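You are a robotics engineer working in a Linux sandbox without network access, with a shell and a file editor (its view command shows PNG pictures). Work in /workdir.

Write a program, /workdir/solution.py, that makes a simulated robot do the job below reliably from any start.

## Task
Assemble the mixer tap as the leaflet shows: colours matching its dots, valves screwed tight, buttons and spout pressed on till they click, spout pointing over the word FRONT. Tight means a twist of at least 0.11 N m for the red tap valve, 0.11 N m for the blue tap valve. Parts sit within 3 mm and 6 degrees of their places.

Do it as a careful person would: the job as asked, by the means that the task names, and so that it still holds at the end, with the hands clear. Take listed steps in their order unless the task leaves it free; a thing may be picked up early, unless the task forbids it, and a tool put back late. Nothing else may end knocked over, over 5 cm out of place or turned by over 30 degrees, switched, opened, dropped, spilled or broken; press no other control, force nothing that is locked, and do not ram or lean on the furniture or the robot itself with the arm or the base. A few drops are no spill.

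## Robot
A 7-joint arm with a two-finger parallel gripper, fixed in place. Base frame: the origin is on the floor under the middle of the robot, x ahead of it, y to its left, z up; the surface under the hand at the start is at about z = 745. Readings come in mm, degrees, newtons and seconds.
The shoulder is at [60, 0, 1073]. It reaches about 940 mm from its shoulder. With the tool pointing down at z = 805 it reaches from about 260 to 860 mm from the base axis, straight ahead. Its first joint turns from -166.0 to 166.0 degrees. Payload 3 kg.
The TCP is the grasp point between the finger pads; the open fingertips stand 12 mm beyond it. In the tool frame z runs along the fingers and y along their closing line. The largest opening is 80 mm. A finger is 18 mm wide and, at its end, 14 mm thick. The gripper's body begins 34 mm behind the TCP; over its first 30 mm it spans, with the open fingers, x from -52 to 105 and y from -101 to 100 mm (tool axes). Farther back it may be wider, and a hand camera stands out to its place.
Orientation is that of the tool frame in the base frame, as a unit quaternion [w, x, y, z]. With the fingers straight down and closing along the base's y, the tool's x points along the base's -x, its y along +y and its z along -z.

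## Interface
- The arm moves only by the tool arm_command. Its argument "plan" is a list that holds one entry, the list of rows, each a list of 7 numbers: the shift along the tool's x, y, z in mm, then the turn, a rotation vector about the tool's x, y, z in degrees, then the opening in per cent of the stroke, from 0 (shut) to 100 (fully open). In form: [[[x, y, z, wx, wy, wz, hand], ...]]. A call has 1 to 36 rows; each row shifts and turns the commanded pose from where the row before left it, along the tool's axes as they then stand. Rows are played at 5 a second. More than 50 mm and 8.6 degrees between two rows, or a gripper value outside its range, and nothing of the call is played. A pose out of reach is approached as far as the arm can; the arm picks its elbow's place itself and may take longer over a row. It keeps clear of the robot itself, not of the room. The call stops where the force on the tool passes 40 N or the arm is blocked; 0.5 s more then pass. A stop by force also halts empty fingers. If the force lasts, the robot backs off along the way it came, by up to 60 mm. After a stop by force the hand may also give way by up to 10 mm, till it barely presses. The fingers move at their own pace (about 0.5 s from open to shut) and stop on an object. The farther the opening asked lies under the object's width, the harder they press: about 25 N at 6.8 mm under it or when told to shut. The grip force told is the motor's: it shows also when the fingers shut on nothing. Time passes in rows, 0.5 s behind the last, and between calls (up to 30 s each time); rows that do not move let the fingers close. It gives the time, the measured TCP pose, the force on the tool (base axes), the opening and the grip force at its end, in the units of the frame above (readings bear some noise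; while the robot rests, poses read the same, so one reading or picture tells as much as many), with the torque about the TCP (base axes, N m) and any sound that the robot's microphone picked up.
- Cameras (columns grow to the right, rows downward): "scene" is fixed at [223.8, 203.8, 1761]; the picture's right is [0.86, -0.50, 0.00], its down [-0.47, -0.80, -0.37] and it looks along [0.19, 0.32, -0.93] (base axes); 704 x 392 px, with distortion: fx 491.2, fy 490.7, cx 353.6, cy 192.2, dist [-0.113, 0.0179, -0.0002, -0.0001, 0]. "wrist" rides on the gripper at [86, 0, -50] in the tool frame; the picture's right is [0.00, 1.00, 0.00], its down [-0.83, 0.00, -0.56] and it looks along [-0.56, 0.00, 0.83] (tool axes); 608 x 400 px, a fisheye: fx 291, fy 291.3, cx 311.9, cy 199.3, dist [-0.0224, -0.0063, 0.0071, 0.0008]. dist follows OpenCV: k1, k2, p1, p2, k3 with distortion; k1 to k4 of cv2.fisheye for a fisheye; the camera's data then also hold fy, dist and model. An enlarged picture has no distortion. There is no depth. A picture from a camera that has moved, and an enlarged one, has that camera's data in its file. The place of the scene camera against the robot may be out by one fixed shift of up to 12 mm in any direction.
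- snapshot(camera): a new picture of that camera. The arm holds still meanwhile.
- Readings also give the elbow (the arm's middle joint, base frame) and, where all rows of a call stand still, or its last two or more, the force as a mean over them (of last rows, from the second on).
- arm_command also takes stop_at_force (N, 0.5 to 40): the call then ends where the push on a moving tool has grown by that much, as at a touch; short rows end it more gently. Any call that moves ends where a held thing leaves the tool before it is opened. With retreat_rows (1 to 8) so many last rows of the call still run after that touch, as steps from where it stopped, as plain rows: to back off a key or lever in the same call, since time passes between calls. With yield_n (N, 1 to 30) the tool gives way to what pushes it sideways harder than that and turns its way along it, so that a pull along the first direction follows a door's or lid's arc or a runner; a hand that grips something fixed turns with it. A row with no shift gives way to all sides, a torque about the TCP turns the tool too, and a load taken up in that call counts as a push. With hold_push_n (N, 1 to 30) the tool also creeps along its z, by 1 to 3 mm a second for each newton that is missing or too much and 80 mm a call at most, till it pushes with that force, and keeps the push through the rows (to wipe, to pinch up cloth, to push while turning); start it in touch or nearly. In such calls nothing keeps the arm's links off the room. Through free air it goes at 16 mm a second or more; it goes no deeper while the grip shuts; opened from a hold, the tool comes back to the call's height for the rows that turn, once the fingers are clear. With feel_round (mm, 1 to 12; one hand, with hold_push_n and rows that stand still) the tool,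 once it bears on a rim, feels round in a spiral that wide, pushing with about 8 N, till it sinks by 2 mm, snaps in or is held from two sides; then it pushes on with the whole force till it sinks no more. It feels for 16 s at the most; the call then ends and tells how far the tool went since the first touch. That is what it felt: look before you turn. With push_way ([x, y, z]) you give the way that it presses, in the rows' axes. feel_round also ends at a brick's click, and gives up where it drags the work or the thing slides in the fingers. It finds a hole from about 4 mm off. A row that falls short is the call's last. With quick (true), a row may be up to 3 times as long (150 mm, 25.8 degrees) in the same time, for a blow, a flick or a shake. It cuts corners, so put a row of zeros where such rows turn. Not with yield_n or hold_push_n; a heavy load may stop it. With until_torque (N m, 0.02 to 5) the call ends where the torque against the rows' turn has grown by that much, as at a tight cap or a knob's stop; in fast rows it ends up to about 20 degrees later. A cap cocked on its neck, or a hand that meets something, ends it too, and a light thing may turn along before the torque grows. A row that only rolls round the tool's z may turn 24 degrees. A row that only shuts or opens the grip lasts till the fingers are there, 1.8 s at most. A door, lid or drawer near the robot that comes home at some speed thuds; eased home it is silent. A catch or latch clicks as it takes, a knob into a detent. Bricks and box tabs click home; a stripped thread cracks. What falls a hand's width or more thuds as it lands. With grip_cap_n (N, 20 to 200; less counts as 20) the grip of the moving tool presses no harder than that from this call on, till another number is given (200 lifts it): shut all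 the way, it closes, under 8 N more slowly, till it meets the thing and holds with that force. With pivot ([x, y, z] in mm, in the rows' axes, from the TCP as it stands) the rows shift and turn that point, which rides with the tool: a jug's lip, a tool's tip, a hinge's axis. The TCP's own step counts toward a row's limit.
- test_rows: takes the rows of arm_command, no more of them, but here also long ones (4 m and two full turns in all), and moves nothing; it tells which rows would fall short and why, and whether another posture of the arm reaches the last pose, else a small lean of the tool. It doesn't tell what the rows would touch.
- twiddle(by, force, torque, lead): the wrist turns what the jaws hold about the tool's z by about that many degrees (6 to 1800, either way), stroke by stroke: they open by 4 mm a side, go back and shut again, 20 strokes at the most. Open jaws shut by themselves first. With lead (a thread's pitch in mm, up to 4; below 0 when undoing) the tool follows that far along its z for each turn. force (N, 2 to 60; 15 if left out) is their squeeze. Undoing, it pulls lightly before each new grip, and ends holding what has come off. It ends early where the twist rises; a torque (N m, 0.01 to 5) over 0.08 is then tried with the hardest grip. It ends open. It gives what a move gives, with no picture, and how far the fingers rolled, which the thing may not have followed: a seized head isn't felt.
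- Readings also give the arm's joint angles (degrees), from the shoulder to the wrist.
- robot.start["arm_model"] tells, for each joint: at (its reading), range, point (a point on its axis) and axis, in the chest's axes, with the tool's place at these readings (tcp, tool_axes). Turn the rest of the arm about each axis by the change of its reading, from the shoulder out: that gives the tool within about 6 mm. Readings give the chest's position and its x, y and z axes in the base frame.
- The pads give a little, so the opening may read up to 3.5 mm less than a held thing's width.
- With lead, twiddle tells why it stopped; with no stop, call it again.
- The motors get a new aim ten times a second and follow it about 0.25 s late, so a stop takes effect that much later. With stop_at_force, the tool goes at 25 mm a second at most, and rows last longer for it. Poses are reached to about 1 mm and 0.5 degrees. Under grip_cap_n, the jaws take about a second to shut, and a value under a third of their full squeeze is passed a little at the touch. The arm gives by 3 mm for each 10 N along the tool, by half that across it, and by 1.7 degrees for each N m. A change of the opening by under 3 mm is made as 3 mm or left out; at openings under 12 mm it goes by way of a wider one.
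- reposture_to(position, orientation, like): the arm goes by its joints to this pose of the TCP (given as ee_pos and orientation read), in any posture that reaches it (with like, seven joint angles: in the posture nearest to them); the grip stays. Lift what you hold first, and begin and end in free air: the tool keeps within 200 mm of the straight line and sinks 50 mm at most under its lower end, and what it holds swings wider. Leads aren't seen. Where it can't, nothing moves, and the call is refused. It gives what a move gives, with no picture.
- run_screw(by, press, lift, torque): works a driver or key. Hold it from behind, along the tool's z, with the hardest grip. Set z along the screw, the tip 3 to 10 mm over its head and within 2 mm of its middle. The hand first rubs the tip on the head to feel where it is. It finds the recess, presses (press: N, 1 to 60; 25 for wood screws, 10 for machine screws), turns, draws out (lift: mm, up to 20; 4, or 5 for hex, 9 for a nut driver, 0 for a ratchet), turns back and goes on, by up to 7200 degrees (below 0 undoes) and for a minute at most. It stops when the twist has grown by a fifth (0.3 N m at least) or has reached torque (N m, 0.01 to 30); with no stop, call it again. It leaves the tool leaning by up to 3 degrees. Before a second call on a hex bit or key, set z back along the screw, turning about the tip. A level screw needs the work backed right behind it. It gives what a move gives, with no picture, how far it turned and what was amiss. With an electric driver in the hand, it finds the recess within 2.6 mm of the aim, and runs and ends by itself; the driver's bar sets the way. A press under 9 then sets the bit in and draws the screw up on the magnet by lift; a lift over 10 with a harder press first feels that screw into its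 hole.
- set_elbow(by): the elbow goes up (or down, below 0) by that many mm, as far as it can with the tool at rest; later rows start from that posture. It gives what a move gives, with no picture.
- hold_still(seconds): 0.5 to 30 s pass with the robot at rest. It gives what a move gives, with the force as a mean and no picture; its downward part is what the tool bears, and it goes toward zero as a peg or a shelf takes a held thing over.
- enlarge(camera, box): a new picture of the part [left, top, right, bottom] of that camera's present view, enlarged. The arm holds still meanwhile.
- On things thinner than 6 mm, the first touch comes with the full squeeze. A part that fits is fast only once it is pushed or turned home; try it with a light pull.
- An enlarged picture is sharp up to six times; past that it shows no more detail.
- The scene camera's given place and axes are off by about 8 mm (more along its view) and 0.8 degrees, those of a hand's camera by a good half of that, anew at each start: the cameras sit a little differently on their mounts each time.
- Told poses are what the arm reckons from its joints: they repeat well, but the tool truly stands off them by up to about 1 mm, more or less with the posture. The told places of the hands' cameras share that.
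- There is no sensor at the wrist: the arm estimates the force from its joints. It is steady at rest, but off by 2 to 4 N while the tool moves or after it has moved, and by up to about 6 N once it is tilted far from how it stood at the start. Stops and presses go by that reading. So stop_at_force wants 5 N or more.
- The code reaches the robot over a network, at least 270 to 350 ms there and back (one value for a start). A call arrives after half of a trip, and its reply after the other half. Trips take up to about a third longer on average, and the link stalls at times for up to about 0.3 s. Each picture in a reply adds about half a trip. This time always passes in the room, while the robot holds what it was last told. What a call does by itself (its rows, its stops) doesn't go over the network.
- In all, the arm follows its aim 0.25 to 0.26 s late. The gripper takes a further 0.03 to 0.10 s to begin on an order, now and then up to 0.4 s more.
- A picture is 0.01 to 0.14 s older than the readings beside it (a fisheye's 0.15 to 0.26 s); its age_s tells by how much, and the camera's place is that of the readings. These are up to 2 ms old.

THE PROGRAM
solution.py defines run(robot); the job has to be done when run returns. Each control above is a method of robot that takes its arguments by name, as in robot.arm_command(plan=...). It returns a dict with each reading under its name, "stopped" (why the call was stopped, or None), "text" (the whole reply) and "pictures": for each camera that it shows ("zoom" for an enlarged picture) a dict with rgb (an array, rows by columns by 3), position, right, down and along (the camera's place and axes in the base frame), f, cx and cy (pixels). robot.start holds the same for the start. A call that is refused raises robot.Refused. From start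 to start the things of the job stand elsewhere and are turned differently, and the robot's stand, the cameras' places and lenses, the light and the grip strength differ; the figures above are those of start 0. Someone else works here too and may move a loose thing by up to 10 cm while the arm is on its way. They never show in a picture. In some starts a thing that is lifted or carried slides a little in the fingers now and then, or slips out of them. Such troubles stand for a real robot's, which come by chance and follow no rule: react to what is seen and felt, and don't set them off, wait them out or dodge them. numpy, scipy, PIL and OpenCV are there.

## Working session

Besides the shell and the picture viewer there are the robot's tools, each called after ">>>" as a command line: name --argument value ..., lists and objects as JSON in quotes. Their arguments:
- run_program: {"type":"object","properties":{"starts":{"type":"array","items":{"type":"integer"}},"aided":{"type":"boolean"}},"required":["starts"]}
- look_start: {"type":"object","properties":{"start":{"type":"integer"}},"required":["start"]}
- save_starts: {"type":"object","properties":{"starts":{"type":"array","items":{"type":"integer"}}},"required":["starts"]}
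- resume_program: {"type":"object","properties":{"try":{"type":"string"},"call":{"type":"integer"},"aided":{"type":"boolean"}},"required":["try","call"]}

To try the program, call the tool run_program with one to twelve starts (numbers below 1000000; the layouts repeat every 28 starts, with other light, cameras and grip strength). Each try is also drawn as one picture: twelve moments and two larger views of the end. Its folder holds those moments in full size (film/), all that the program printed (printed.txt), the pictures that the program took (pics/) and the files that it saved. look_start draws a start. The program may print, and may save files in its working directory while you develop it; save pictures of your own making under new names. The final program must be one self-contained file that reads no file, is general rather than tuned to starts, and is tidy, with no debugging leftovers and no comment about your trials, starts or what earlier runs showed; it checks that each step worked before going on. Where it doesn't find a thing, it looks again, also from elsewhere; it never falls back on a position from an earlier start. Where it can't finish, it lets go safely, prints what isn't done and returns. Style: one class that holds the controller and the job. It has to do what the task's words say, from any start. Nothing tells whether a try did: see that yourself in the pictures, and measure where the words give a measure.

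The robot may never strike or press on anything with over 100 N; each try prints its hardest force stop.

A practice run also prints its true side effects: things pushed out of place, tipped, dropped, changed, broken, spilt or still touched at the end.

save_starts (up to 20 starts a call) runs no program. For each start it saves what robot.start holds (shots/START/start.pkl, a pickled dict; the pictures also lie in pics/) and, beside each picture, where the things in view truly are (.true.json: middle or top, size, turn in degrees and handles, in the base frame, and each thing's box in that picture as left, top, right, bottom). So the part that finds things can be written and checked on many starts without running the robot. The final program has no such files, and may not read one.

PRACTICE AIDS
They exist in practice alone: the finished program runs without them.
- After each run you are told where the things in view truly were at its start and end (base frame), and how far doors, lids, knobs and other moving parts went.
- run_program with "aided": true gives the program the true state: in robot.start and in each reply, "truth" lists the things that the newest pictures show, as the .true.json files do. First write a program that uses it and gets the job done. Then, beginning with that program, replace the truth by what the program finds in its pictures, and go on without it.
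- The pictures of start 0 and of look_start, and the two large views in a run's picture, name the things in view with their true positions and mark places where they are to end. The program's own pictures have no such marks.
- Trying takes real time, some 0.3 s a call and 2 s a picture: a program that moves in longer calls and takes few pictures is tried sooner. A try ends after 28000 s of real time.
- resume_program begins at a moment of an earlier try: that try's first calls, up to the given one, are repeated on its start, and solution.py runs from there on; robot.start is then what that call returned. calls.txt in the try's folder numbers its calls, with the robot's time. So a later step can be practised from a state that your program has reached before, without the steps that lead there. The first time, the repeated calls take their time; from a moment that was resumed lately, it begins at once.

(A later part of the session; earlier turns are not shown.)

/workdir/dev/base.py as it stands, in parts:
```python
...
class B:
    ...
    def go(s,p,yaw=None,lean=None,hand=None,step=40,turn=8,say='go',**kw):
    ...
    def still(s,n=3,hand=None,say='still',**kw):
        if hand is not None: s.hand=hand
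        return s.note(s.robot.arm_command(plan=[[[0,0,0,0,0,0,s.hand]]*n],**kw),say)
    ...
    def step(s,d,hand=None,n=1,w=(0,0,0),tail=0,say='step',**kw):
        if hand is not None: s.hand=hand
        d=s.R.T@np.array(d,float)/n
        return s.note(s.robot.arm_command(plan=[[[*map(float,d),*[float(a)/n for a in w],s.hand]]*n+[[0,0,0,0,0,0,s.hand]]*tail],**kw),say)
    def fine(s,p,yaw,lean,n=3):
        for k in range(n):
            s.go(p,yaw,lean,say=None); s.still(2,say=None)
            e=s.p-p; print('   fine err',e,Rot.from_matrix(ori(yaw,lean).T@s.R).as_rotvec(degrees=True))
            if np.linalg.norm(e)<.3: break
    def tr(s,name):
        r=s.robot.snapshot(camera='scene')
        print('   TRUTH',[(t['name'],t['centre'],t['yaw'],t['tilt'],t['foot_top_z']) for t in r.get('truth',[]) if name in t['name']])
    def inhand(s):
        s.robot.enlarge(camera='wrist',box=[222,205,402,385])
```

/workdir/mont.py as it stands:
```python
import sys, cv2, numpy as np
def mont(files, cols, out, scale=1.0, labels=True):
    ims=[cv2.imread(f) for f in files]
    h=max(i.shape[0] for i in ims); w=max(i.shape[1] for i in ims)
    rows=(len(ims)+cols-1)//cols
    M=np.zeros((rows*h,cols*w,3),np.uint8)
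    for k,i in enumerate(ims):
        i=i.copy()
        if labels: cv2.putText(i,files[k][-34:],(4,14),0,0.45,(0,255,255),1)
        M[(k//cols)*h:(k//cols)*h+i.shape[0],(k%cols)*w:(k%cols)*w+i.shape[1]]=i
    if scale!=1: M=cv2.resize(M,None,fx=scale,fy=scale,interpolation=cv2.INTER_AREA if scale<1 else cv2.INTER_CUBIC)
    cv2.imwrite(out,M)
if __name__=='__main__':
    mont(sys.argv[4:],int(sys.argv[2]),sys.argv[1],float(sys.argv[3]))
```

>>> resume_program --try "009_start12" --call 50 --aided true

```text
start 12: the program ran to its end; ended at 199 s after 41 calls; force stops 0; side effects: mx handle is still touched; picture: runs/011_start12/film.png
truly, at the start (base frame, mm): tap shroud middle [357.0, 586.0, 784.0], turned -44.0 degrees; cross handle middle [820.0, 99.0, 781.0], turned -45.0 degrees; tap shroud middle [299.0, 642.0, 784.0], turned -44.0 degrees; cross handle middle [887.0, 166.0, 781.0], turned -45.0 degrees; red tap valve middle [312.0, 539.0, 788.0], turned -44.0 degrees; red index button middle [341.0, 685.0, 778.0], turned -44.0 degrees; blue tap valve middle [254.0, 595.0, 788.0], turned -44.0 degrees; blue index button middle [399.0, 629.0, 778.0], turned -44.0 degrees; tap spout middle [795.0, 208.0, 819.0], turned -45.0 degrees; valve holder middle [325.0, 610.0, 758.0], turned -44.0 degrees; tap body middle [608.0, 332.0, 780.0], turned -45.0 degrees
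truly, at the end (base frame, mm): tap shroud middle [545.0, 397.0, 820.0], turned -44.0 degrees; cross handle middle [544.0, 396.0, 842.0], turned -136.0 degrees; tap shroud middle [299.0, 642.0, 784.0], turned -44.0 degrees; cross handle middle [886.0, 164.0, 781.0], turned -46.0 degrees; red tap valve middle [544.0, 396.0, 824.0], turned -41.0 degrees; red index button middle [341.0, 685.0, 778.0], turned -44.0 degrees; blue tap valve middle [254.0, 595.0, 788.0], turned -44.0 degrees; blue index button middle [399.0, 629.0, 778.0], turned -44.0 degrees; tap spout middle [794.0, 207.0, 819.0], turned -45.0 degrees; tap body middle [608.0, 332.0, 780.0], turned -45.0 degrees; mixer tap leaflet middle [753.0, 561.0, 878.0], turned -47.0 degrees; valve holder middle [325.0, 610.0, 758.0], turned -44.0 degrees; spout holder middle [830.0, 172.0, 781.0], turned -46.0 degrees
TH [('tap shroud', [545.0, 397.0, 821.0], -44.0, 0, [807.0, 834.0]), ('tap shroud', [299.0, 642.0, 784.0], -44.0, 0, [771.0, 798.0])]
-- still t 167.2 p [543.5, 396.0, 831.5] yl [-133.84    0.12] F [-1.3, -0.2, 0.2] T [0.25, 0.21, 0.08] open 48.1 0.0 q [30.3, 33.0, 9.3, 110.2, -7.7, 37.6, -2.0] stopped None []
-- step t 168.7 p [542.8, 395.6, 920.9] yl [-133.84    0.12] F [0.3, -1.3, -0.1] T [0.1, 0.29, 0.19] open 48.1 0.0 q [29.0, 23.6, 11.0, 110.0, -5.6, 47.1, -3.3] stopped None []
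   TRUTH [('tap shroud', [545.0, 397.0, 820.0], -44.0, 0, [807.0, 834.0]), ('tap shroud', [299.0, 642.0, 784.0], -44.0, 0, [771.0, 798.0])]
-- go t 172.4 p [699.7, 200.4, 981.0] yl [-44.67  -0.15] F [0.3, -0.3, -0.7] T [0.11, 0.31, 0.05] open 72.0 0.1 q [0.8, 27.3, 19.4, 95.7, -10.0, 58.7, -111.9] stopped None []
-- go t 174.1 p [819.4, 99.5, 976.7] yl [-45.43   0.3 ] F [0.4, -0.4, -0.4] T [0.13, 0.28, -0.04] open 72.0 0.1 q [-1.6, 48.0, 15.3, 61.4, -12.2, 72.0, -122.1] stopped None []
-- go t 175.9 p [820.1, 99.6, 812.0] yl [-44.92   0.17] F [-1.2, -0.6, 1.2] T [0.16, 0.11, -0.13] open 72.0 0.0 q [-1.3, 60.1, 13.9, 64.6, -14.3, 56.8, -121.5] stopped None []
   fine err [ 0.  -0.2 -0.3] [ 0.06 -0.15  0.03]
-- still t 179.9 p [818.3, 99.2, 785.6] yl [-44.92  -0.11] F [-2.7, -2.2, 2.9] T [0.24, 0.08, 0.13] open 57.3 35.4 q [-1.1, 62.7, 13.6, 63.6, -14.6, 55.3, -121.4] stopped None []
-- step t 182.0 p [819.2, 100.0, 804.2] yl [-45.03  -0.21] F [0.0, -1.7, -1.1] T [0.28, 0.35, 0.15] open 57.3 35.1 q [-1.3, 60.9, 13.9, 64.2, -14.4, 56.7, -121.4] stopped None []
-- step t 184.5 p [818.7, 99.2, 974.2] yl [-45.03  -0.21] F [0.0, -1.0, -0.7] T [0.12, 0.25, 0.04] open 57.3 35.3 q [-2.2, 48.2, 16.1, 61.4, -12.5, 72.1, -122.4] stopped None []
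zoom [276, 90, 344, 159] 7.79 times
-- go t 188.7 p [543.5, 395.2, 978.7] yl [-134.35   -0.04] F [0.2, -0.6, -0.9] T [0.08, 0.23, 0.1] open 57.3 35.3 q [26.9, 18.9, 13.3, 107.8, -5.2, 53.9, -2.9] stopped None []
   fine err [ 0.  -0.1  0. ] [ 0.26 -0.02  0.59]
-- step t 196.3 p [544.6, 396.6, 846.7] yl [-135.59   -0.23] F [0.3, -2.9, 5.8] T [0.22, 0.27, 0.18] open 57.3 34.9 q [30.2, 31.4, 9.5, 110.3, -8.3, 38.8, 0.3] stopped None []
-- still t 197.6 p [544.6, 396.6, 846.7] yl [-135.59   -0.23] F [0.1, -2.9, 5.7] T [0.23, 0.26, 0.17] open 57.3 35.1 q [30.2, 31.4, 9.5, 110.3, -8.3, 38.8, 0.4] stopped None []
   TRUTH [('cross handle', [544.0, 396.0, 842.0], -136.0, 0, [834.0, 850.0]), ('cross handle', [886.0, 164.0, 781.0], -46.0, 0, [773.0, 789.0])]
```

```bash
cd /workdir; cat > show.sh <<'E'
#!/bin/bash
d=${1:-$(ls -d /workdir/runs/* | tail -1)}
grep -v '^zoom' $d/printed.txt | sed 's/ q \[[^]]*\]//; s/stopped None \[\]//' | cut -c1-${2:-230}; tail -1 $d/calls.txt
E
chmod +x show.sh; ./show.sh; d=$(ls -d runs/* | tail -1); python3 mont.py pics/m1.png 3 0.9 $d/pics/*zoom.png
```

```text
-- step t 142.7 p [543.9, 395.6, 909.8] yl [-71.19  -0.24] F [0.1, -1.2, -0.9] T [-0.05, 0.19, 0.05] open 48.3 0.1 
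-- go t 145.2 p [355.4, 586.5, 885.7] yl [-134.35    0.09] F [1.8, -2.8, -0.6] T [0.35, 0.52, 0.26] open 48.3 0.1 
-- go t 146.4 p [355.9, 586.9, 820.3] yl [-133.48   -0.09] F [-0.4, -0.4, -0.3] T [0.1, 0.2, 0.02] open 48.3 0.0 
   fine err [-0.8 -0.6  0.2] [-0.21 -0.09 -0.01]
-- still t 150.4 p [354.7, 585.3, 795.5] yl [-133.99   -0.09] F [0.6, -1.0, -1.1] T [-0.08, 0.41, 0.03] open 33.1 34.9 
-- step t 152.7 p [355.6, 585.1, 905.2] yl [-133.99    0.02] F [-0.1, -0.7, -1.7] T [0.12, 0.07, 0.07] open 33.1 34.4 
-- go t 155.8 p [543.3, 397.0, 929.8] yl [-134.35    0.03] F [-0.9, -0.4, 1.0] T [0.16, 0.03, 0.07] open 33.1 35.0 
   fine err [-0.1  0.2 -0.7] [-0.3   0.12 -0.16]
-- step t 163.8 p [543.4, 395.9, 831.4] yl [-133.84    0.12] F [-1.7, -0.8, 0.5] T [0.26, 0.22, 0.07] open 33.1 35.1 stopped stopped in row 20: the force on the tool changed by as much as was asked; the commanded pose now lies on 
       ["stopped in row 20: the force on the tool changed by as much as was asked; the commanded pose now lies on the row's line, as far along as the tool got"]
-- still t 165.1 p [543.4, 395.9, 831.4] yl [-133.84    0.12] F [-1.4, -0.4, 0.2] T [0.24, 0.2, 0.08] open 33.1 34.7 
   TRUTH [('tap shroud', [545.0, 397.0, 821.0], -44.0, 0, [807.0, 834.0]), ('tap shroud', [299.0, 642.0, 784.0], -44.0, 0, [771.0, 798.0])]
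-- still t 167.2 p [543.5, 396.0, 831.5] yl [-133.84    0.12] F [-1.3, -0.2, 0.2] T [0.25, 0.21, 0.08] open 48.1 0.0 
-- step t 168.7 p [542.8, 395.6, 920.9] yl [-133.84    0.12] F [0.3, -1.3, -0.1] T [0.1, 0.29, 0.19] open 48.1 0.0 
   TRUTH [('tap shroud', [545.0, 397.0, 820.0], -44.0, 0, [807.0, 834.0]), ('tap shroud', [299.0, 642.0, 784.0], -44.0, 0, [771.0, 798.0])]
-- go t 172.4 p [699.7, 200.4, 981.0] yl [-44.67  -0.15] F [0.3, -0.3, -0.7] T [0.11, 0.31, 0.05] open 72.0 0.1 
-- go t 174.1 p [819.4, 99.5, 976.7] yl [-45.43   0.3 ] F [0.4, -0.4, -0.4] T [0.13, 0.28, -0.04] open 72.0 0.1 
-- go t 175.9 p [820.1, 99.6, 812.0] yl [-44.92   0.17] F [-1.2, -0.6, 1.2] T [0.16, 0.11, -0.13] open 72.0 0.0 
   fine err [ 0.  -0.2 -0.3] [ 0.06 -0.15  0.03]
-- still t 179.9 p [818.3, 99.2, 785.6] yl [-44.92  -0.11] F [-2.7, -2.2, 2.9] T [0.24, 0.08, 0.13] open 57.3 35.4 
-- step t 182.0 p [819.2, 100.0, 804.2] yl [-45.03  -0.21] F [0.0, -1.7, -1.1] T [0.28, 0.35, 0.15] open 57.3 35.1 
-- step t 184.5 p [818.7, 99.2, 974.2] yl [-45.03  -0.21] F [0.0, -1.0, -0.7] T [0.12, 0.25, 0.04] open 57.3 35.3 
-- go t 188.7 p [543.5, 395.2, 978.7] yl [-134.35   -0.04] F [0.2, -0.6, -0.9] T [0.08, 0.23, 0.1] open 57.3 35.3 
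   fine err [ 0.  -0.1  0. ] [ 0.26 -0.02  0.59]
-- step t 196.3 p [544.6, 396.6, 846.7] yl [-135.59   -0.23] F [0.3, -2.9, 5.8] T [0.22, 0.27, 0.18] open 57.3 34.9 
-- still t 197.6 p [544.6, 396.6, 846.7] yl [-135.59   -0.23] F [0.1, -2.9, 5.7] T [0.23, 0.26, 0.17] open 57.3 35.1 
   TRUTH [('cross handle', [544.0, 396.0, 842.0], -136.0, 0, [834.0, 850.0]), ('cross handle', [886.0, 164.0, 781.0], -46.0, 0, [773.0, 789.0])]
91 198.3 s enlarge
```

View /workdir/pics/m1.png

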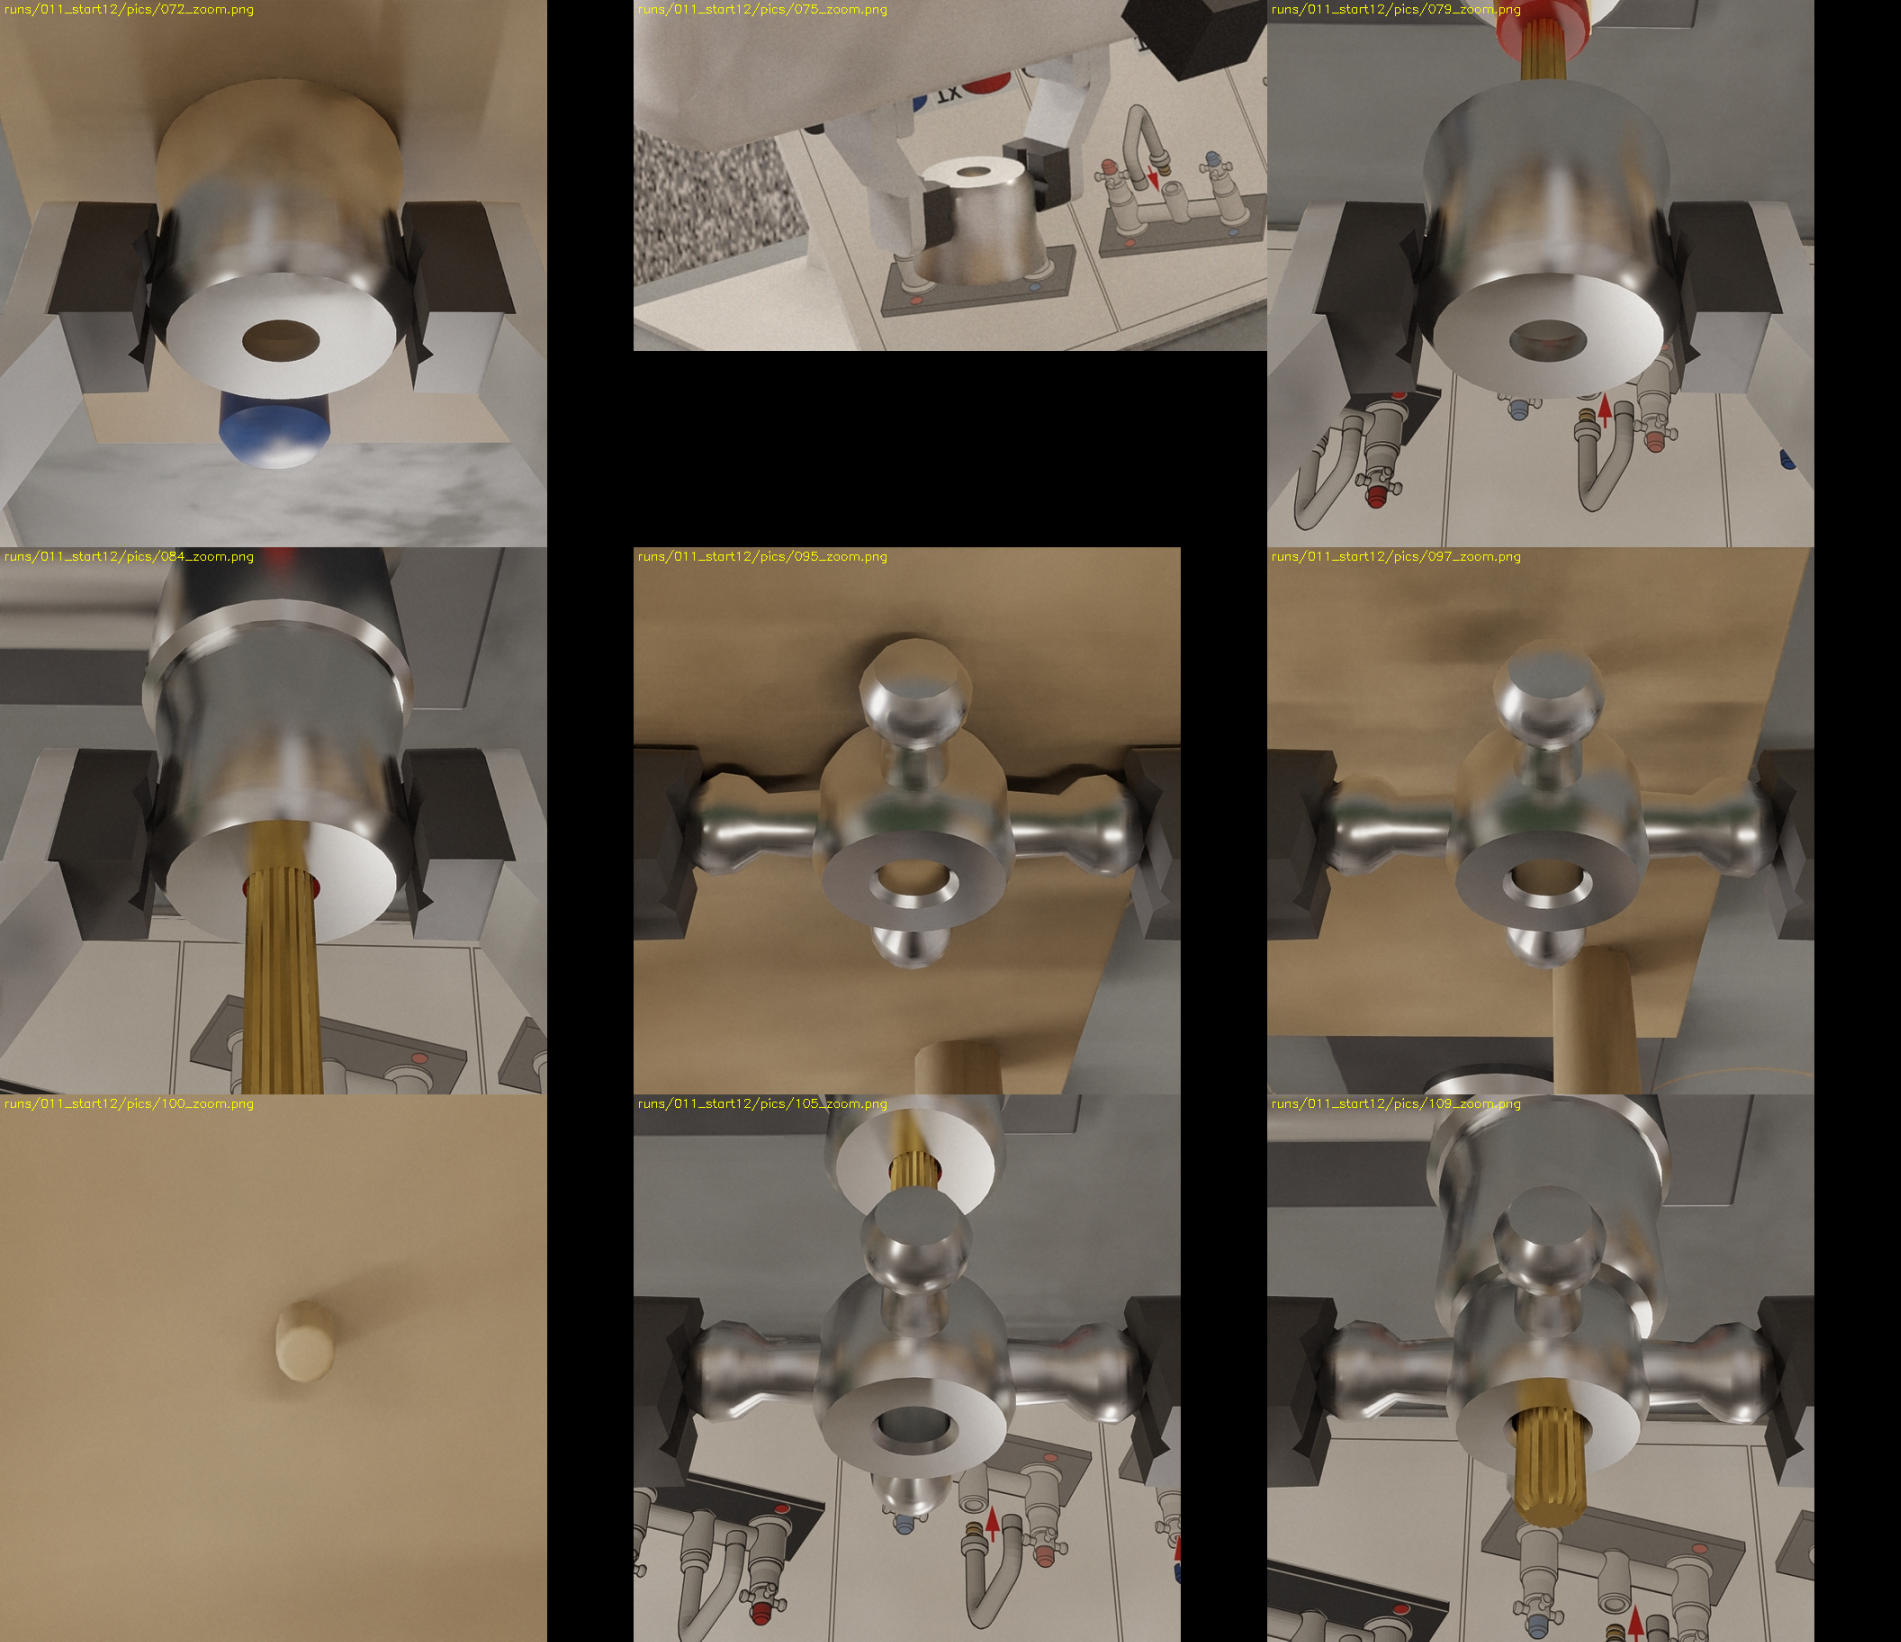

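```bash
cd /workdir; ls; ls dev runs; cat dev/base.py; cat dev/e7.py; cat mk.sh show.sh mont.py
```

```text
dev
mk.sh
mont.py
pics
runs
shots
show.sh
solution.py
start0
dev:
base.py
cal1.py
cal2.py
cal3.py
e1.py
e2.py
e3.py
e4.py
e5.py
e6.py
e7.py
m12.npy
meas1.py
meas2.py
reach.py
reach2.py
vis.py

runs:
002_start1
004_start3
005_start7
006_start12
007_start12
008_start12
009_start12
010_start12
011_start12
import numpy as np, cv2, time, pickle
from scipy.spatial.transform import Rotation as Rot
np.set_printoptions(precision=2,suppress=True,linewidth=170)
def ori(yaw,lean=0.0):
    return Rot.from_euler('z',yaw,degrees=True).as_matrix()@np.diag([1.,-1,-1])@Rot.from_euler('y',lean,degrees=True).as_matrix()
def yl(R):
    yaw=np.degrees(np.arctan2(R[0,1],-R[1,1]))
    Q=ori(yaw).T@R
    return yaw,np.degrees(np.arctan2(Q[0,2],Q[2,2]))
def wrap(a): return (a+180)%360-180
class B:
    def __init__(s,robot):
        s.robot=robot; s.truth={}; s.note(robot.start if "ee_pos" in robot.start else robot.hold_still(seconds=.5)); s.hand=100 if s.r['opening']>70 else 0
    def note(s,r,say=None):
        if 'ee_pos' in r:
            s.r=r; s.p=np.array(r['ee_pos']); w,x,y,z=r['orientation']; s.R=Rot.from_quat([x,y,z,w]).as_matrix()
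        if say is not None:
            print('--',say,'t',r.get('t'),'p',r.get('ee_pos'),'yl',np.array(yl(s.R)),'F',r.get('force'),'T',r.get('torque'),'open',r.get('opening'),r.get('grip_force'),'q',r.get('joint angles'),'stopped',r['stopped'],list(r.get('pictures',{})))
            ex=[l for l in r['text'].split('\n') if l.split(':')[0] not in ('t','ee_pos','orientation','force','torque','opening','grip_force','joint angles','elbow','chest position','mean force','chest axes',"joints allow a turn about the tool's z of")]
            if ex: print('      ',ex)
        return r
    def things(s,name,r=None):
        return [t for t in (r or s.r)['truth'] if name in t['name']]
    def rows(s,poses,hand):
        out=[];p,R=s.p,s.R
        for q,Q in poses:
            out.append([*map(float,R.T@(q-p)),*map(float,Rot.from_matrix(R.T@Q).as_rotvec(degrees=True)),float(hand)])
            p,R=q,Q
        return out
    def go(s,p,yaw=None,lean=None,hand=None,step=40,turn=8,say='go',**kw):
        if hand is not None: s.hand=hand
        p=np.array(p,float); y0,l0=yl(s.R)
        yaw=y0 if yaw is None else yaw; lean=l0 if lean is None else lean
        az=lambda v: np.degrees(np.arctan2(v[1],v[0]-60))
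        rel0=(y0-az(s.p)-45)%360+45; rel1=(yaw-az(p)-45)%360+45
        dy=rel1-rel0+wrap(az(p)-az(s.p))
        n=int(np.ceil(max(np.linalg.norm(p-s.p)/step,np.hypot(dy,lean-l0)/turn,1)))
        poses=[(s.p+(p-s.p)*k/n,ori(y0+dy*k/n,l0+(lean-l0)*k/n)) for k in range(1,n+1)]
        while poses:
            r=s.note(s.robot.arm_command(plan=[s.rows(poses[:36],s.hand)],**kw),say); poses=poses[36:]
            if r['stopped']: break
        return r
    def still(s,n=3,hand=None,say='still',**kw):
        if hand is not None: s.hand=hand
        return s.note(s.robot.arm_command(plan=[[[0,0,0,0,0,0,s.hand]]*n],**kw),say)
    def view(s,target,dist,yaw,lean,**kw):
        R=ori(yaw,lean); c=np.array(target,float)-dist*(R@[-0.56,0,0.83])
        return s.go(c-R@[86,0,-50],yaw,lean,**kw)
    def zoom(s,target,size,cam='wrist'):
        P=s.robot.snapshot(camera=cam)['pictures'][cam] if cam not in s.r.get('pictures',{}) else s.r['pictures'][cam]
        d=np.array(target)-P['position']; v=np.array([d@P['right'],d@P['down'],d@P['along']])
        if cam=='wrist':
            th=np.arctan2(np.hypot(*v[:2]),v[2]); u=np.array([P['cx'],P['cy']])+P['f']*th*v[:2]/max(np.hypot(*v[:2]),1e-6)
        else: u=np.array([P['cx'],P['cy']])+P['f']*v[:2]/v[2]
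        h=P['f']*size/np.linalg.norm(d)/2
        H,W=P['rgb'].shape[:2]
        box=[int(max(0,u[0]-h)),int(max(0,u[1]-h)),int(min(W,u[0]+h)),int(min(H,u[1]+h))]
        r=s.robot.enlarge(camera=cam,box=box); Z=r['pictures']['zoom']
        print('zoom',box,r['text'][:10])
        return Z
    def step(s,d,hand=None,n=1,w=(0,0,0),tail=0,say='step',**kw):
        if hand is not None: s.hand=hand
        d=s.R.T@np.array(d,float)/n
        return s.note(s.robot.arm_command(plan=[[[*map(float,d),*[float(a)/n for a in w],s.hand]]*n+[[0,0,0,0,0,0,s.hand]]*tail],**kw),say)
    def fine(s,p,yaw,lean,n=3):
        for k in range(n):
            s.go(p,yaw,lean,say=None); s.still(2,say=None)
            e=s.p-p; print('   fine err',e,Rot.from_matrix(ori(yaw,lean).T@s.R).as_rotvec(degrees=True))
            if np.linalg.norm(e)<.3: break
    def tr(s,name):
        r=s.robot.snapshot(camera='scene')
        print('   TRUTH',[(t['name'],t['centre'],t['yaw'],t['tilt'],t['foot_top_z']) for t in r.get('truth',[]) if name in t['name']])
    def inhand(s):
        s.robot.enlarge(camera='wrist',box=[222,205,402,385])
def run(robot):
    s=B(robot)
    ex=np.array([1,-1,0])/2**.5; ey=np.array([1,1,0])/2**.5; Z=np.array([0,0,1.])
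    c=np.array([543.8,396.1,808])
    s.hand=60
    s.step([0,0,80],n=3)
    # shroud
    v=np.array([355.6,586.1,772.4+23])
    s.go(v+90*Z,226,0,hand=60); s.go(v+25*Z,226,0); s.fine(v,226,0,1)
    s.still(1,hand=0); s.inhand()
    s.step(110*Z,n=4); s.zoom(s.p,100,'scene')
    s.go(c+120*Z,226,0); s.fine(c+(23+56)*Z,226,0,1); s.inhand()
    s.step(-60*Z,n=20,stop_at_force=8); s.still(2); s.tr('shroud'); s.inhand()
    s.still(1,hand=60); s.step(90*Z,n=3); s.tr('shroud')
    # near handle
    h=np.array([819.3,99.5,786])
    s.go([700,200,980],315,0,hand=90); s.go(h+[0,0,190],315,0); s.go(h+25*Z,315,0); s.fine(h,315,0,1)
    s.still(1,hand=0); s.inhand()
    s.step(20*Z,n=4); s.inhand(); s.step(170*Z,n=5); s.zoom(h,60)
    s.go(c+170*Z,225,0); s.fine(c+(13+58)*Z,225,0,1); s.inhand()
    s.step(-36*Z,n=18,stop_at_force=8); s.still(2); s.tr('handle'); s.inhand()
#!/bin/bash
cat /workdir/dev/base.py /workdir/dev/$1.py > /workdir/solution.py
#!/bin/bash
d=${1:-$(ls -d /workdir/runs/* | tail -1)}
grep -v '^zoom' $d/printed.txt | sed 's/ q \[[^]]*\]//; s/stopped None \[\]//' | cut -c1-${2:-230}; tail -1 $d/calls.txt
import sys, cv2, numpy as np
def mont(files, cols, out, scale=1.0, labels=True):
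    ims=[cv2.imread(f) for f in files]
    h=max(i.shape[0] for i in ims); w=max(i.shape[1] for i in ims)
    rows=(len(ims)+cols-1)//cols
    M=np.zeros((rows*h,cols*w,3),np.uint8)
    for k,i in enumerate(ims):
        i=i.copy()
        if labels: cv2.putText(i,files[k][-34:],(4,14),0,0.45,(0,255,255),1)
        M[(k//cols)*h:(k//cols)*h+i.shape[0],(k%cols)*w:(k%cols)*w+i.shape[1]]=i
    if scale!=1: M=cv2.resize(M,None,fx=scale,fy=scale,interpolation=cv2.INTER_AREA if scale<1 else cv2.INTER_CUBIC)
    cv2.imwrite(out,M)
if __name__=='__main__':
    mont(sys.argv[4:],int(sys.argv[2]),sys.argv[1],float(sys.argv[3]))
```

```bash
cd /workdir; cat dev/vis.py; cat dev/cal3.py; cat dev/reach2.py; cat runs/011_start12/calls.txt | tail -30
```

```text
import numpy as np, cv2, json
from scipy.spatial.transform import Rotation as Rot
from scipy.optimize import least_squares
from scipy import ndimage as ndi
np.set_printoptions(precision=2,suppress=True,linewidth=170)
def load(path):
    P=json.load(open(path+'.json')); P['rgb']=cv2.imread(path+'.png')[...,::-1].copy()
    for k in ('position','right','down','along'): P[k]=np.array(P[k])
    return P
def cam(P,m):
    A=np.array([P['right'],P['down'],P['along']]).T
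    U,_,V=np.linalg.svd(A); A=U@V
    return P['position']+A@m[:3], A@Rot.from_rotvec(m[3:6],degrees=True).as_matrix()
def proj(P,m,X):
    c,A=cam(P,m); v=(np.asarray(X)-c)@A
    return np.array([P['cx'],P['cy']])+P['f']*v[...,:2]/v[...,2:]
def onplane(P,m,u,z):
    c,A=cam(P,m); d=A@[(u[0]-P['cx'])/P['f'],(u[1]-P['cy'])/P['f'],1]
    return c+d*(z-c[2])/d[2]
def circle(c,r,n=64):
    a=np.linspace(0,2*np.pi,n,endpoint=False)
    return np.array(c)+r*np.stack([np.cos(a),np.sin(a),0*a],1)
def edge_along(img,u,n,w=3.0):
    t=np.arange(-w,w+.01,.25)
    pts=u[:,None,:]+t[None,:,None]*n[:,None,:]
    prof=np.stack([ndi.map_coordinates(img[...,k],[pts[...,1],pts[...,0]],order=1) for k in range(img.shape[2])],-1)
    g=np.linalg.norm(ndi.gaussian_filter1d(prof,3,axis=1,order=1,mode='nearest'),axis=-1)
    k=g[:,1:-1].argmax(1)+1; i=np.arange(len(k))
    a,b,c=g[i,k-1],g[i,k],g[i,k+1]
    off=np.clip(0.5*(a-c)/np.minimum(a-2*b+c,-1e-9),-1,1)
    return u+(t[k]+off*.25)[:,None]*n, b
def normals(u):
    d=np.roll(u,-1,0)-np.roll(u,1,0); n=np.stack([d[:,1],-d[:,0]],1); return n/np.linalg.norm(n,axis=1,keepdims=True)
from vis import *
import glob
D='/workdir/runs/007_start12/pics/'
fs=sorted(glob.glob(D+'*zoom.png'))[:27]
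Ps=[load(f[:-4]) for f in fs]
names=dict(m0=-.8,m1=2.8,m2=0,m3=0,m4=0,m5=-.3,f=0,bx=607.3,by=332.6,yaw=-44.8,dx=90,dy=-41,dz=758,dr=9,cx=90,cz=807.5,ro=19,ri=10.7,mz=815,mo=16,mi=10)
keys=list(names); x=np.array([names[k] for k in keys],float)
def feats(g):
    a=np.radians(g['yaw']); ex=np.array([np.cos(a),np.sin(a),0]); ey=np.array([-np.sin(a),np.cos(a),0]); c=np.array([g['bx'],g['by'],0]); Z=np.array([0,0,1.])
    F=[]
    for s in (-1,1):
        F.append(circle(c+s*g['dx']*ex+g['dy']*ey+g['dz']*Z,g['dr']))
        F.append(circle(c+s*g['cx']*ex+g['cz']*Z,g['ro']))
        F.append(circle(c+s*g['cx']*ex+g['cz']*Z,g['ri']))
    F.append(circle(c+g['mz']*Z,g['mo'])); F.append(circle(c+g['mz']*Z,g['mi']))
    return F
def pj(P,g,X):
    Q=dict(P); Q['f']=P['f']*(1+g['f']/100); return proj(Q,np.array([g[f'm{i}'] for i in range(6)]),X)
def draw(g,idx):
    ims=[]
    for i in idx:
        P=Ps[i]; im=np.zeros((608,608,3),np.uint8); a=P['rgb'][:608,:608,::-1]; im[:a.shape[0],:a.shape[1]]=a
        for F in feats(g):
            for q in pj(P,g,F)[::2]: cv2.circle(im,(int(round(q[0])),int(round(q[1]))),1,(0,255,0),-1)
        ims.append(im)
    cv2.imwrite('/workdir/pics/m1.png',np.vstack([np.hstack(ims[k:k+3]) for k in range(0,len(ims),3)]))
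for fixf in (1,0):
  for it in range(10):
    g=dict(zip(keys,x)); E=[]
    for i,P in enumerate(Ps):
        if i%3==0: continue
        im=P['rgb'].astype(float); sc=P['f']/np.linalg.norm(P['position']-[608,332,780])
        for j,F in enumerate(feats(g)):
            if j//3!=i%3-1: continue
            if it<4 and j%3 and fixf: continue
            u=pj(P,g,F)
            if u.min()<5 or u.max()>600: continue
            n=normals(u); e,w=edge_along(im,u,n,sc*(2.5 if it<4 and fixf else .6)); E.append((i,j,e,n,np.minimum(w/1.,1)*(2 if j in(0,3) else 1)/sc))
    def res(x):
        g=dict(zip(keys,x)); F=feats(g)
        return np.r_[np.concatenate([((pj(Ps[i],g,F[j])-e)*n).sum(1)*w for i,j,e,n,w in E]),g['f']*100*fixf,(x-x1)*.01]
    x1=x.copy(); r=least_squares(res,x,loss='cauchy',f_scale=.3); x=r.x
  print({k:round(float(v),2) for k,v in zip(keys,x)},r.fun.std())
g=dict(zip(keys,x));F=feats(g)
for i,j,e,n,w in E:
    if j in (0,3):
        f=((pj(Ps[i],g,F[j])-e)*n).sum(1)*w/2; print(i,j,np.linalg.lstsq(np.c_[n,np.ones(len(n))],f,rcond=None)[0])
draw(g,[1,7,8,10,16,22])
np.save('m12.npy',x)
from reach import *
for u,v in [(745,410),(745,460),(795,360),(795,410),(745,510),(757,496),(795,460)]:
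    S=np.array([42.4-u,-(42.4-v),1073])
    out=[]
    for lean in range(0,46,1):
        R=ori(-90,lean); p=np.array([0,0,786.]); w=wrist(p,R,S)
        if w<712: out=[lean,*clear(p,R)]; break
    print((u,v),'end grasp',np.array(out))
    for yaw in (0,10,20,30,40,50):
        best=[]
        for lean in range(0,51,2):
            R=ori(yaw,lean); a=np.radians(yaw)
            p=np.array([-24*np.cos(a),-24*np.sin(a),781])-R@[2,0,7]; w=wrist(p,R,S)
            if w<710:
                c,f=clear(p,R); c=min(c,clear(p+[0,0,14],R)[0]); best.append((min(c,f+3),c,f,yaw,lean,w))
        if best: print('     ',np.array(max(best)))
62 157.0 s arm_command
63 158.3 s arm_command
64 158.7 s enlarge
65 163.8 s arm_command
66 165.1 s arm_command
67 165.3 s snapshot
68 165.9 s enlarge
69 167.2 s arm_command
70 168.7 s arm_command
71 169.0 s snapshot
72 172.4 s arm_command
73 174.1 s arm_command
74 175.9 s arm_command
75 176.9 s arm_command
76 178.1 s arm_command
77 179.9 s arm_command
78 180.2 s enlarge
79 182.0 s arm_command
80 182.3 s enlarge
81 184.5 s arm_command
82 184.8 s snapshot
83 185.3 s enlarge
84 188.7 s arm_command
85 190.1 s arm_command
86 191.4 s arm_command
87 191.7 s enlarge
88 196.3 s arm_command
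89 197.6 s arm_command
90 197.8 s snapshot
91 198.3 s enlarge
```

View /workdir/start0/pics/000_scene.png

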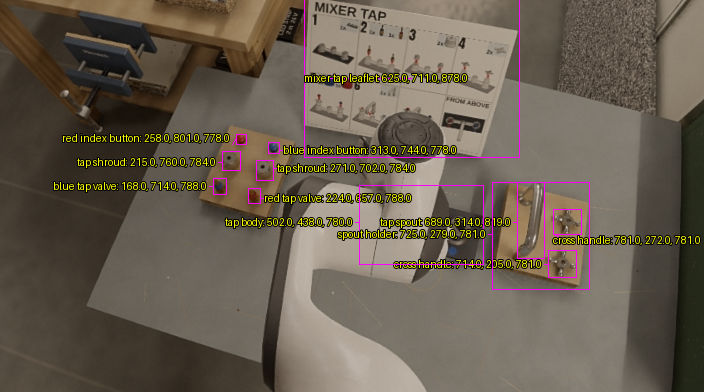

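View /workdir/start0/pics/000_wrist.png

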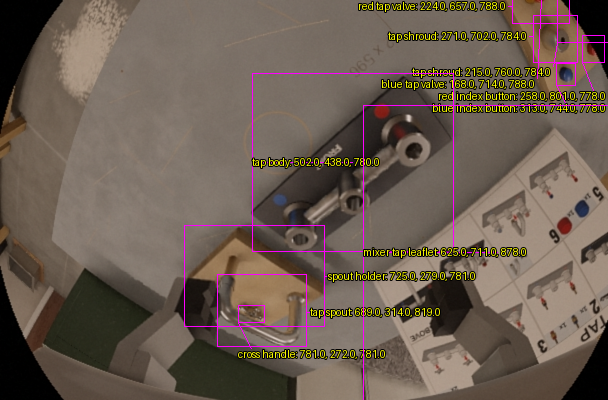

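```bash
cd /workdir; ls runs/011_start12 runs/011_start12/pics; cat shots/12/pics/*scene.true.json | head -c 5000
```

```text
runs/011_start12:
calls.txt
film
film.png
pics
printed.txt
solution.py

runs/011_start12/pics:
072_zoom.json
072_zoom.png
074_scene.json
074_scene.png
075_zoom.json
075_zoom.png
079_zoom.json
079_zoom.png
083_scene.json
083_scene.png
084_zoom.json
084_zoom.png
087_scene.json
087_scene.png
095_zoom.json
095_zoom.png
097_zoom.json
097_zoom.png
099_wrist.json
099_wrist.png
100_zoom.json
100_zoom.png
105_zoom.json
105_zoom.png
108_scene.json
108_scene.png
109_zoom.json
109_zoom.png
{"time_s": 0.0, "things": [{"name": "tap shroud", "centre": [357.0, 586.0, 784.0], "size": [36.0, 36.0, 27.0], "yaw": -44.0, "tilt": 0, "foot_top_z": [771.0, 798.0], "box": [252, 258, 276, 284]}, {"name": "cross handle", "centre": [820.0, 99.0, 781.0], "size": [58.0, 58.0, 16.0], "yaw": -45.0, "tilt": 0, "foot_top_z": [773.0, 789.0], "box": [469, 174, 491, 183]}, {"name": "tap shroud", "centre": [299.0, 642.0, 784.0], "size": [36.0, 36.0, 27.0], "yaw": -44.0, "tilt": 0, "foot_top_z": [771.0, 798.0], "box": [208, 277, 235, 305]}, {"name": "cross handle", "centre": [887.0, 166.0, 781.0], "size": [58.0, 58.0, 16.0], "yaw": -45.0, "tilt": 0, "foot_top_z": [773.0, 789.0], "box": [437, 168, 458, 176]}, {"name": "red tap valve", "centre": [312.0, 539.0, 788.0], "size": [24.0, 24.0, 70.0], "yaw": -44.0, "tilt": 0, "foot_top_z": [753.0, 823.0], "box": [285, 258, 302, 295]}, {"name": "red index button", "centre": [341.0, 685.0, 778.0], "size": [21.0, 21.0, 14.0], "yaw": -44.0, "tilt": 0, "foot_top_z": [771.0, 785.0], "box": [191, 274, 206, 288]}, {"name": "blue tap valve", "centre": [254.0, 595.0, 788.0], "size": [24.0, 24.0, 70.0], "yaw": -44.0, "tilt": 0, "foot_top_z": [753.0, 823.0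], "box": [241, 279, 259, 318]}, {"name": "blue index button", "centre": [399.0, 629.0, 778.0], "size": [21.0, 21.0, 14.0], "yaw": -44.0, "tilt": 0, "foot_top_z": [771.0, 785.0], "box": [233, 257, 247, 270]}, {"name": "tap spout", "centre": [795.0, 208.0, 819.0], "size": [32.0, 164.0, 133.0], "yaw": -45.0, "tilt": 0, "foot_top_z": [753.0, 886.0], "box": [411, 140, 472, 182]}, {"name": "valve holder", "centre": [325.0, 610.0, 758.0], "size": [160.0, 190.0, 26.0], "yaw": -44.0, "tilt": 0, "foot_top_z": [745.0, 771.0], "box": [164, 254, 330, 354]}, {"name": "tap body", "centre": [608.0, 332.0, 780.0], "size": [280.0, 110.0, 70.0], "yaw": -45.0, "tilt": 0, "foot_top_z": [745.0, 815.0], "box": [336, 186, 459, 255]}]}
```

```bash
cd /workdir; cat > dev/e8.py <<'EOF'
def run(robot):
    s=B(robot)
    ex=np.array([1,-1,0])/2**.5; ey=np.array([1,1,0])/2**.5; Z=np.array([0,0,1.])
    c=np.array([543.8,396.1,808])
    s.still(1,hand=95); s.hand=95
    s.step([0,0,80],n=3)
    v=np.array([339.6,685.1,772.4+13.5])
    s.go(v+110*Z,225,0,hand=50); s.inhand(); s.go(v+25*Z,225,0); s.fine(v,225,0,1)
    s.still(1,hand=0); s.inhand()
    s.step(110*Z,n=4); s.inhand()
    s.go(c+120*Z,225,0); s.fine(c+(13.5+58)*Z,225,0,1); s.inhand()
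    s.step(-20*Z,n=20,stop_at_force=8); s.still(2); s.tr('button'); s.inhand()
    s.step(-8*Z,n=16,stop_at_force=25); s.still(2); s.tr('button'); s.inhand()
    s.still(1,hand=50); s.step(90*Z,n=3); s.tr('button'); s.inhand()
    # spout
    h=np.array([793.5,207.5,871+1.])
    s.go([700,260,1000],315,0,hand=60); s.go(h+[0,0,110],225,0); s.inhand(); 
    s.go(h+10*ey+40*Z,225,0); s.fine(h+10*ey,225,0,1); s.inhand()
    s.still(1,hand=0); s.inhand(); s.tr('spout')
    s.step(40*Z,n=8); s.inhand(); s.tr('spout'); s.step(60*Z,n=3); s.robot.snapshot(camera='wrist');s.tr('spout')
EOF
./mk.sh e8
```

```text
(no output)
```

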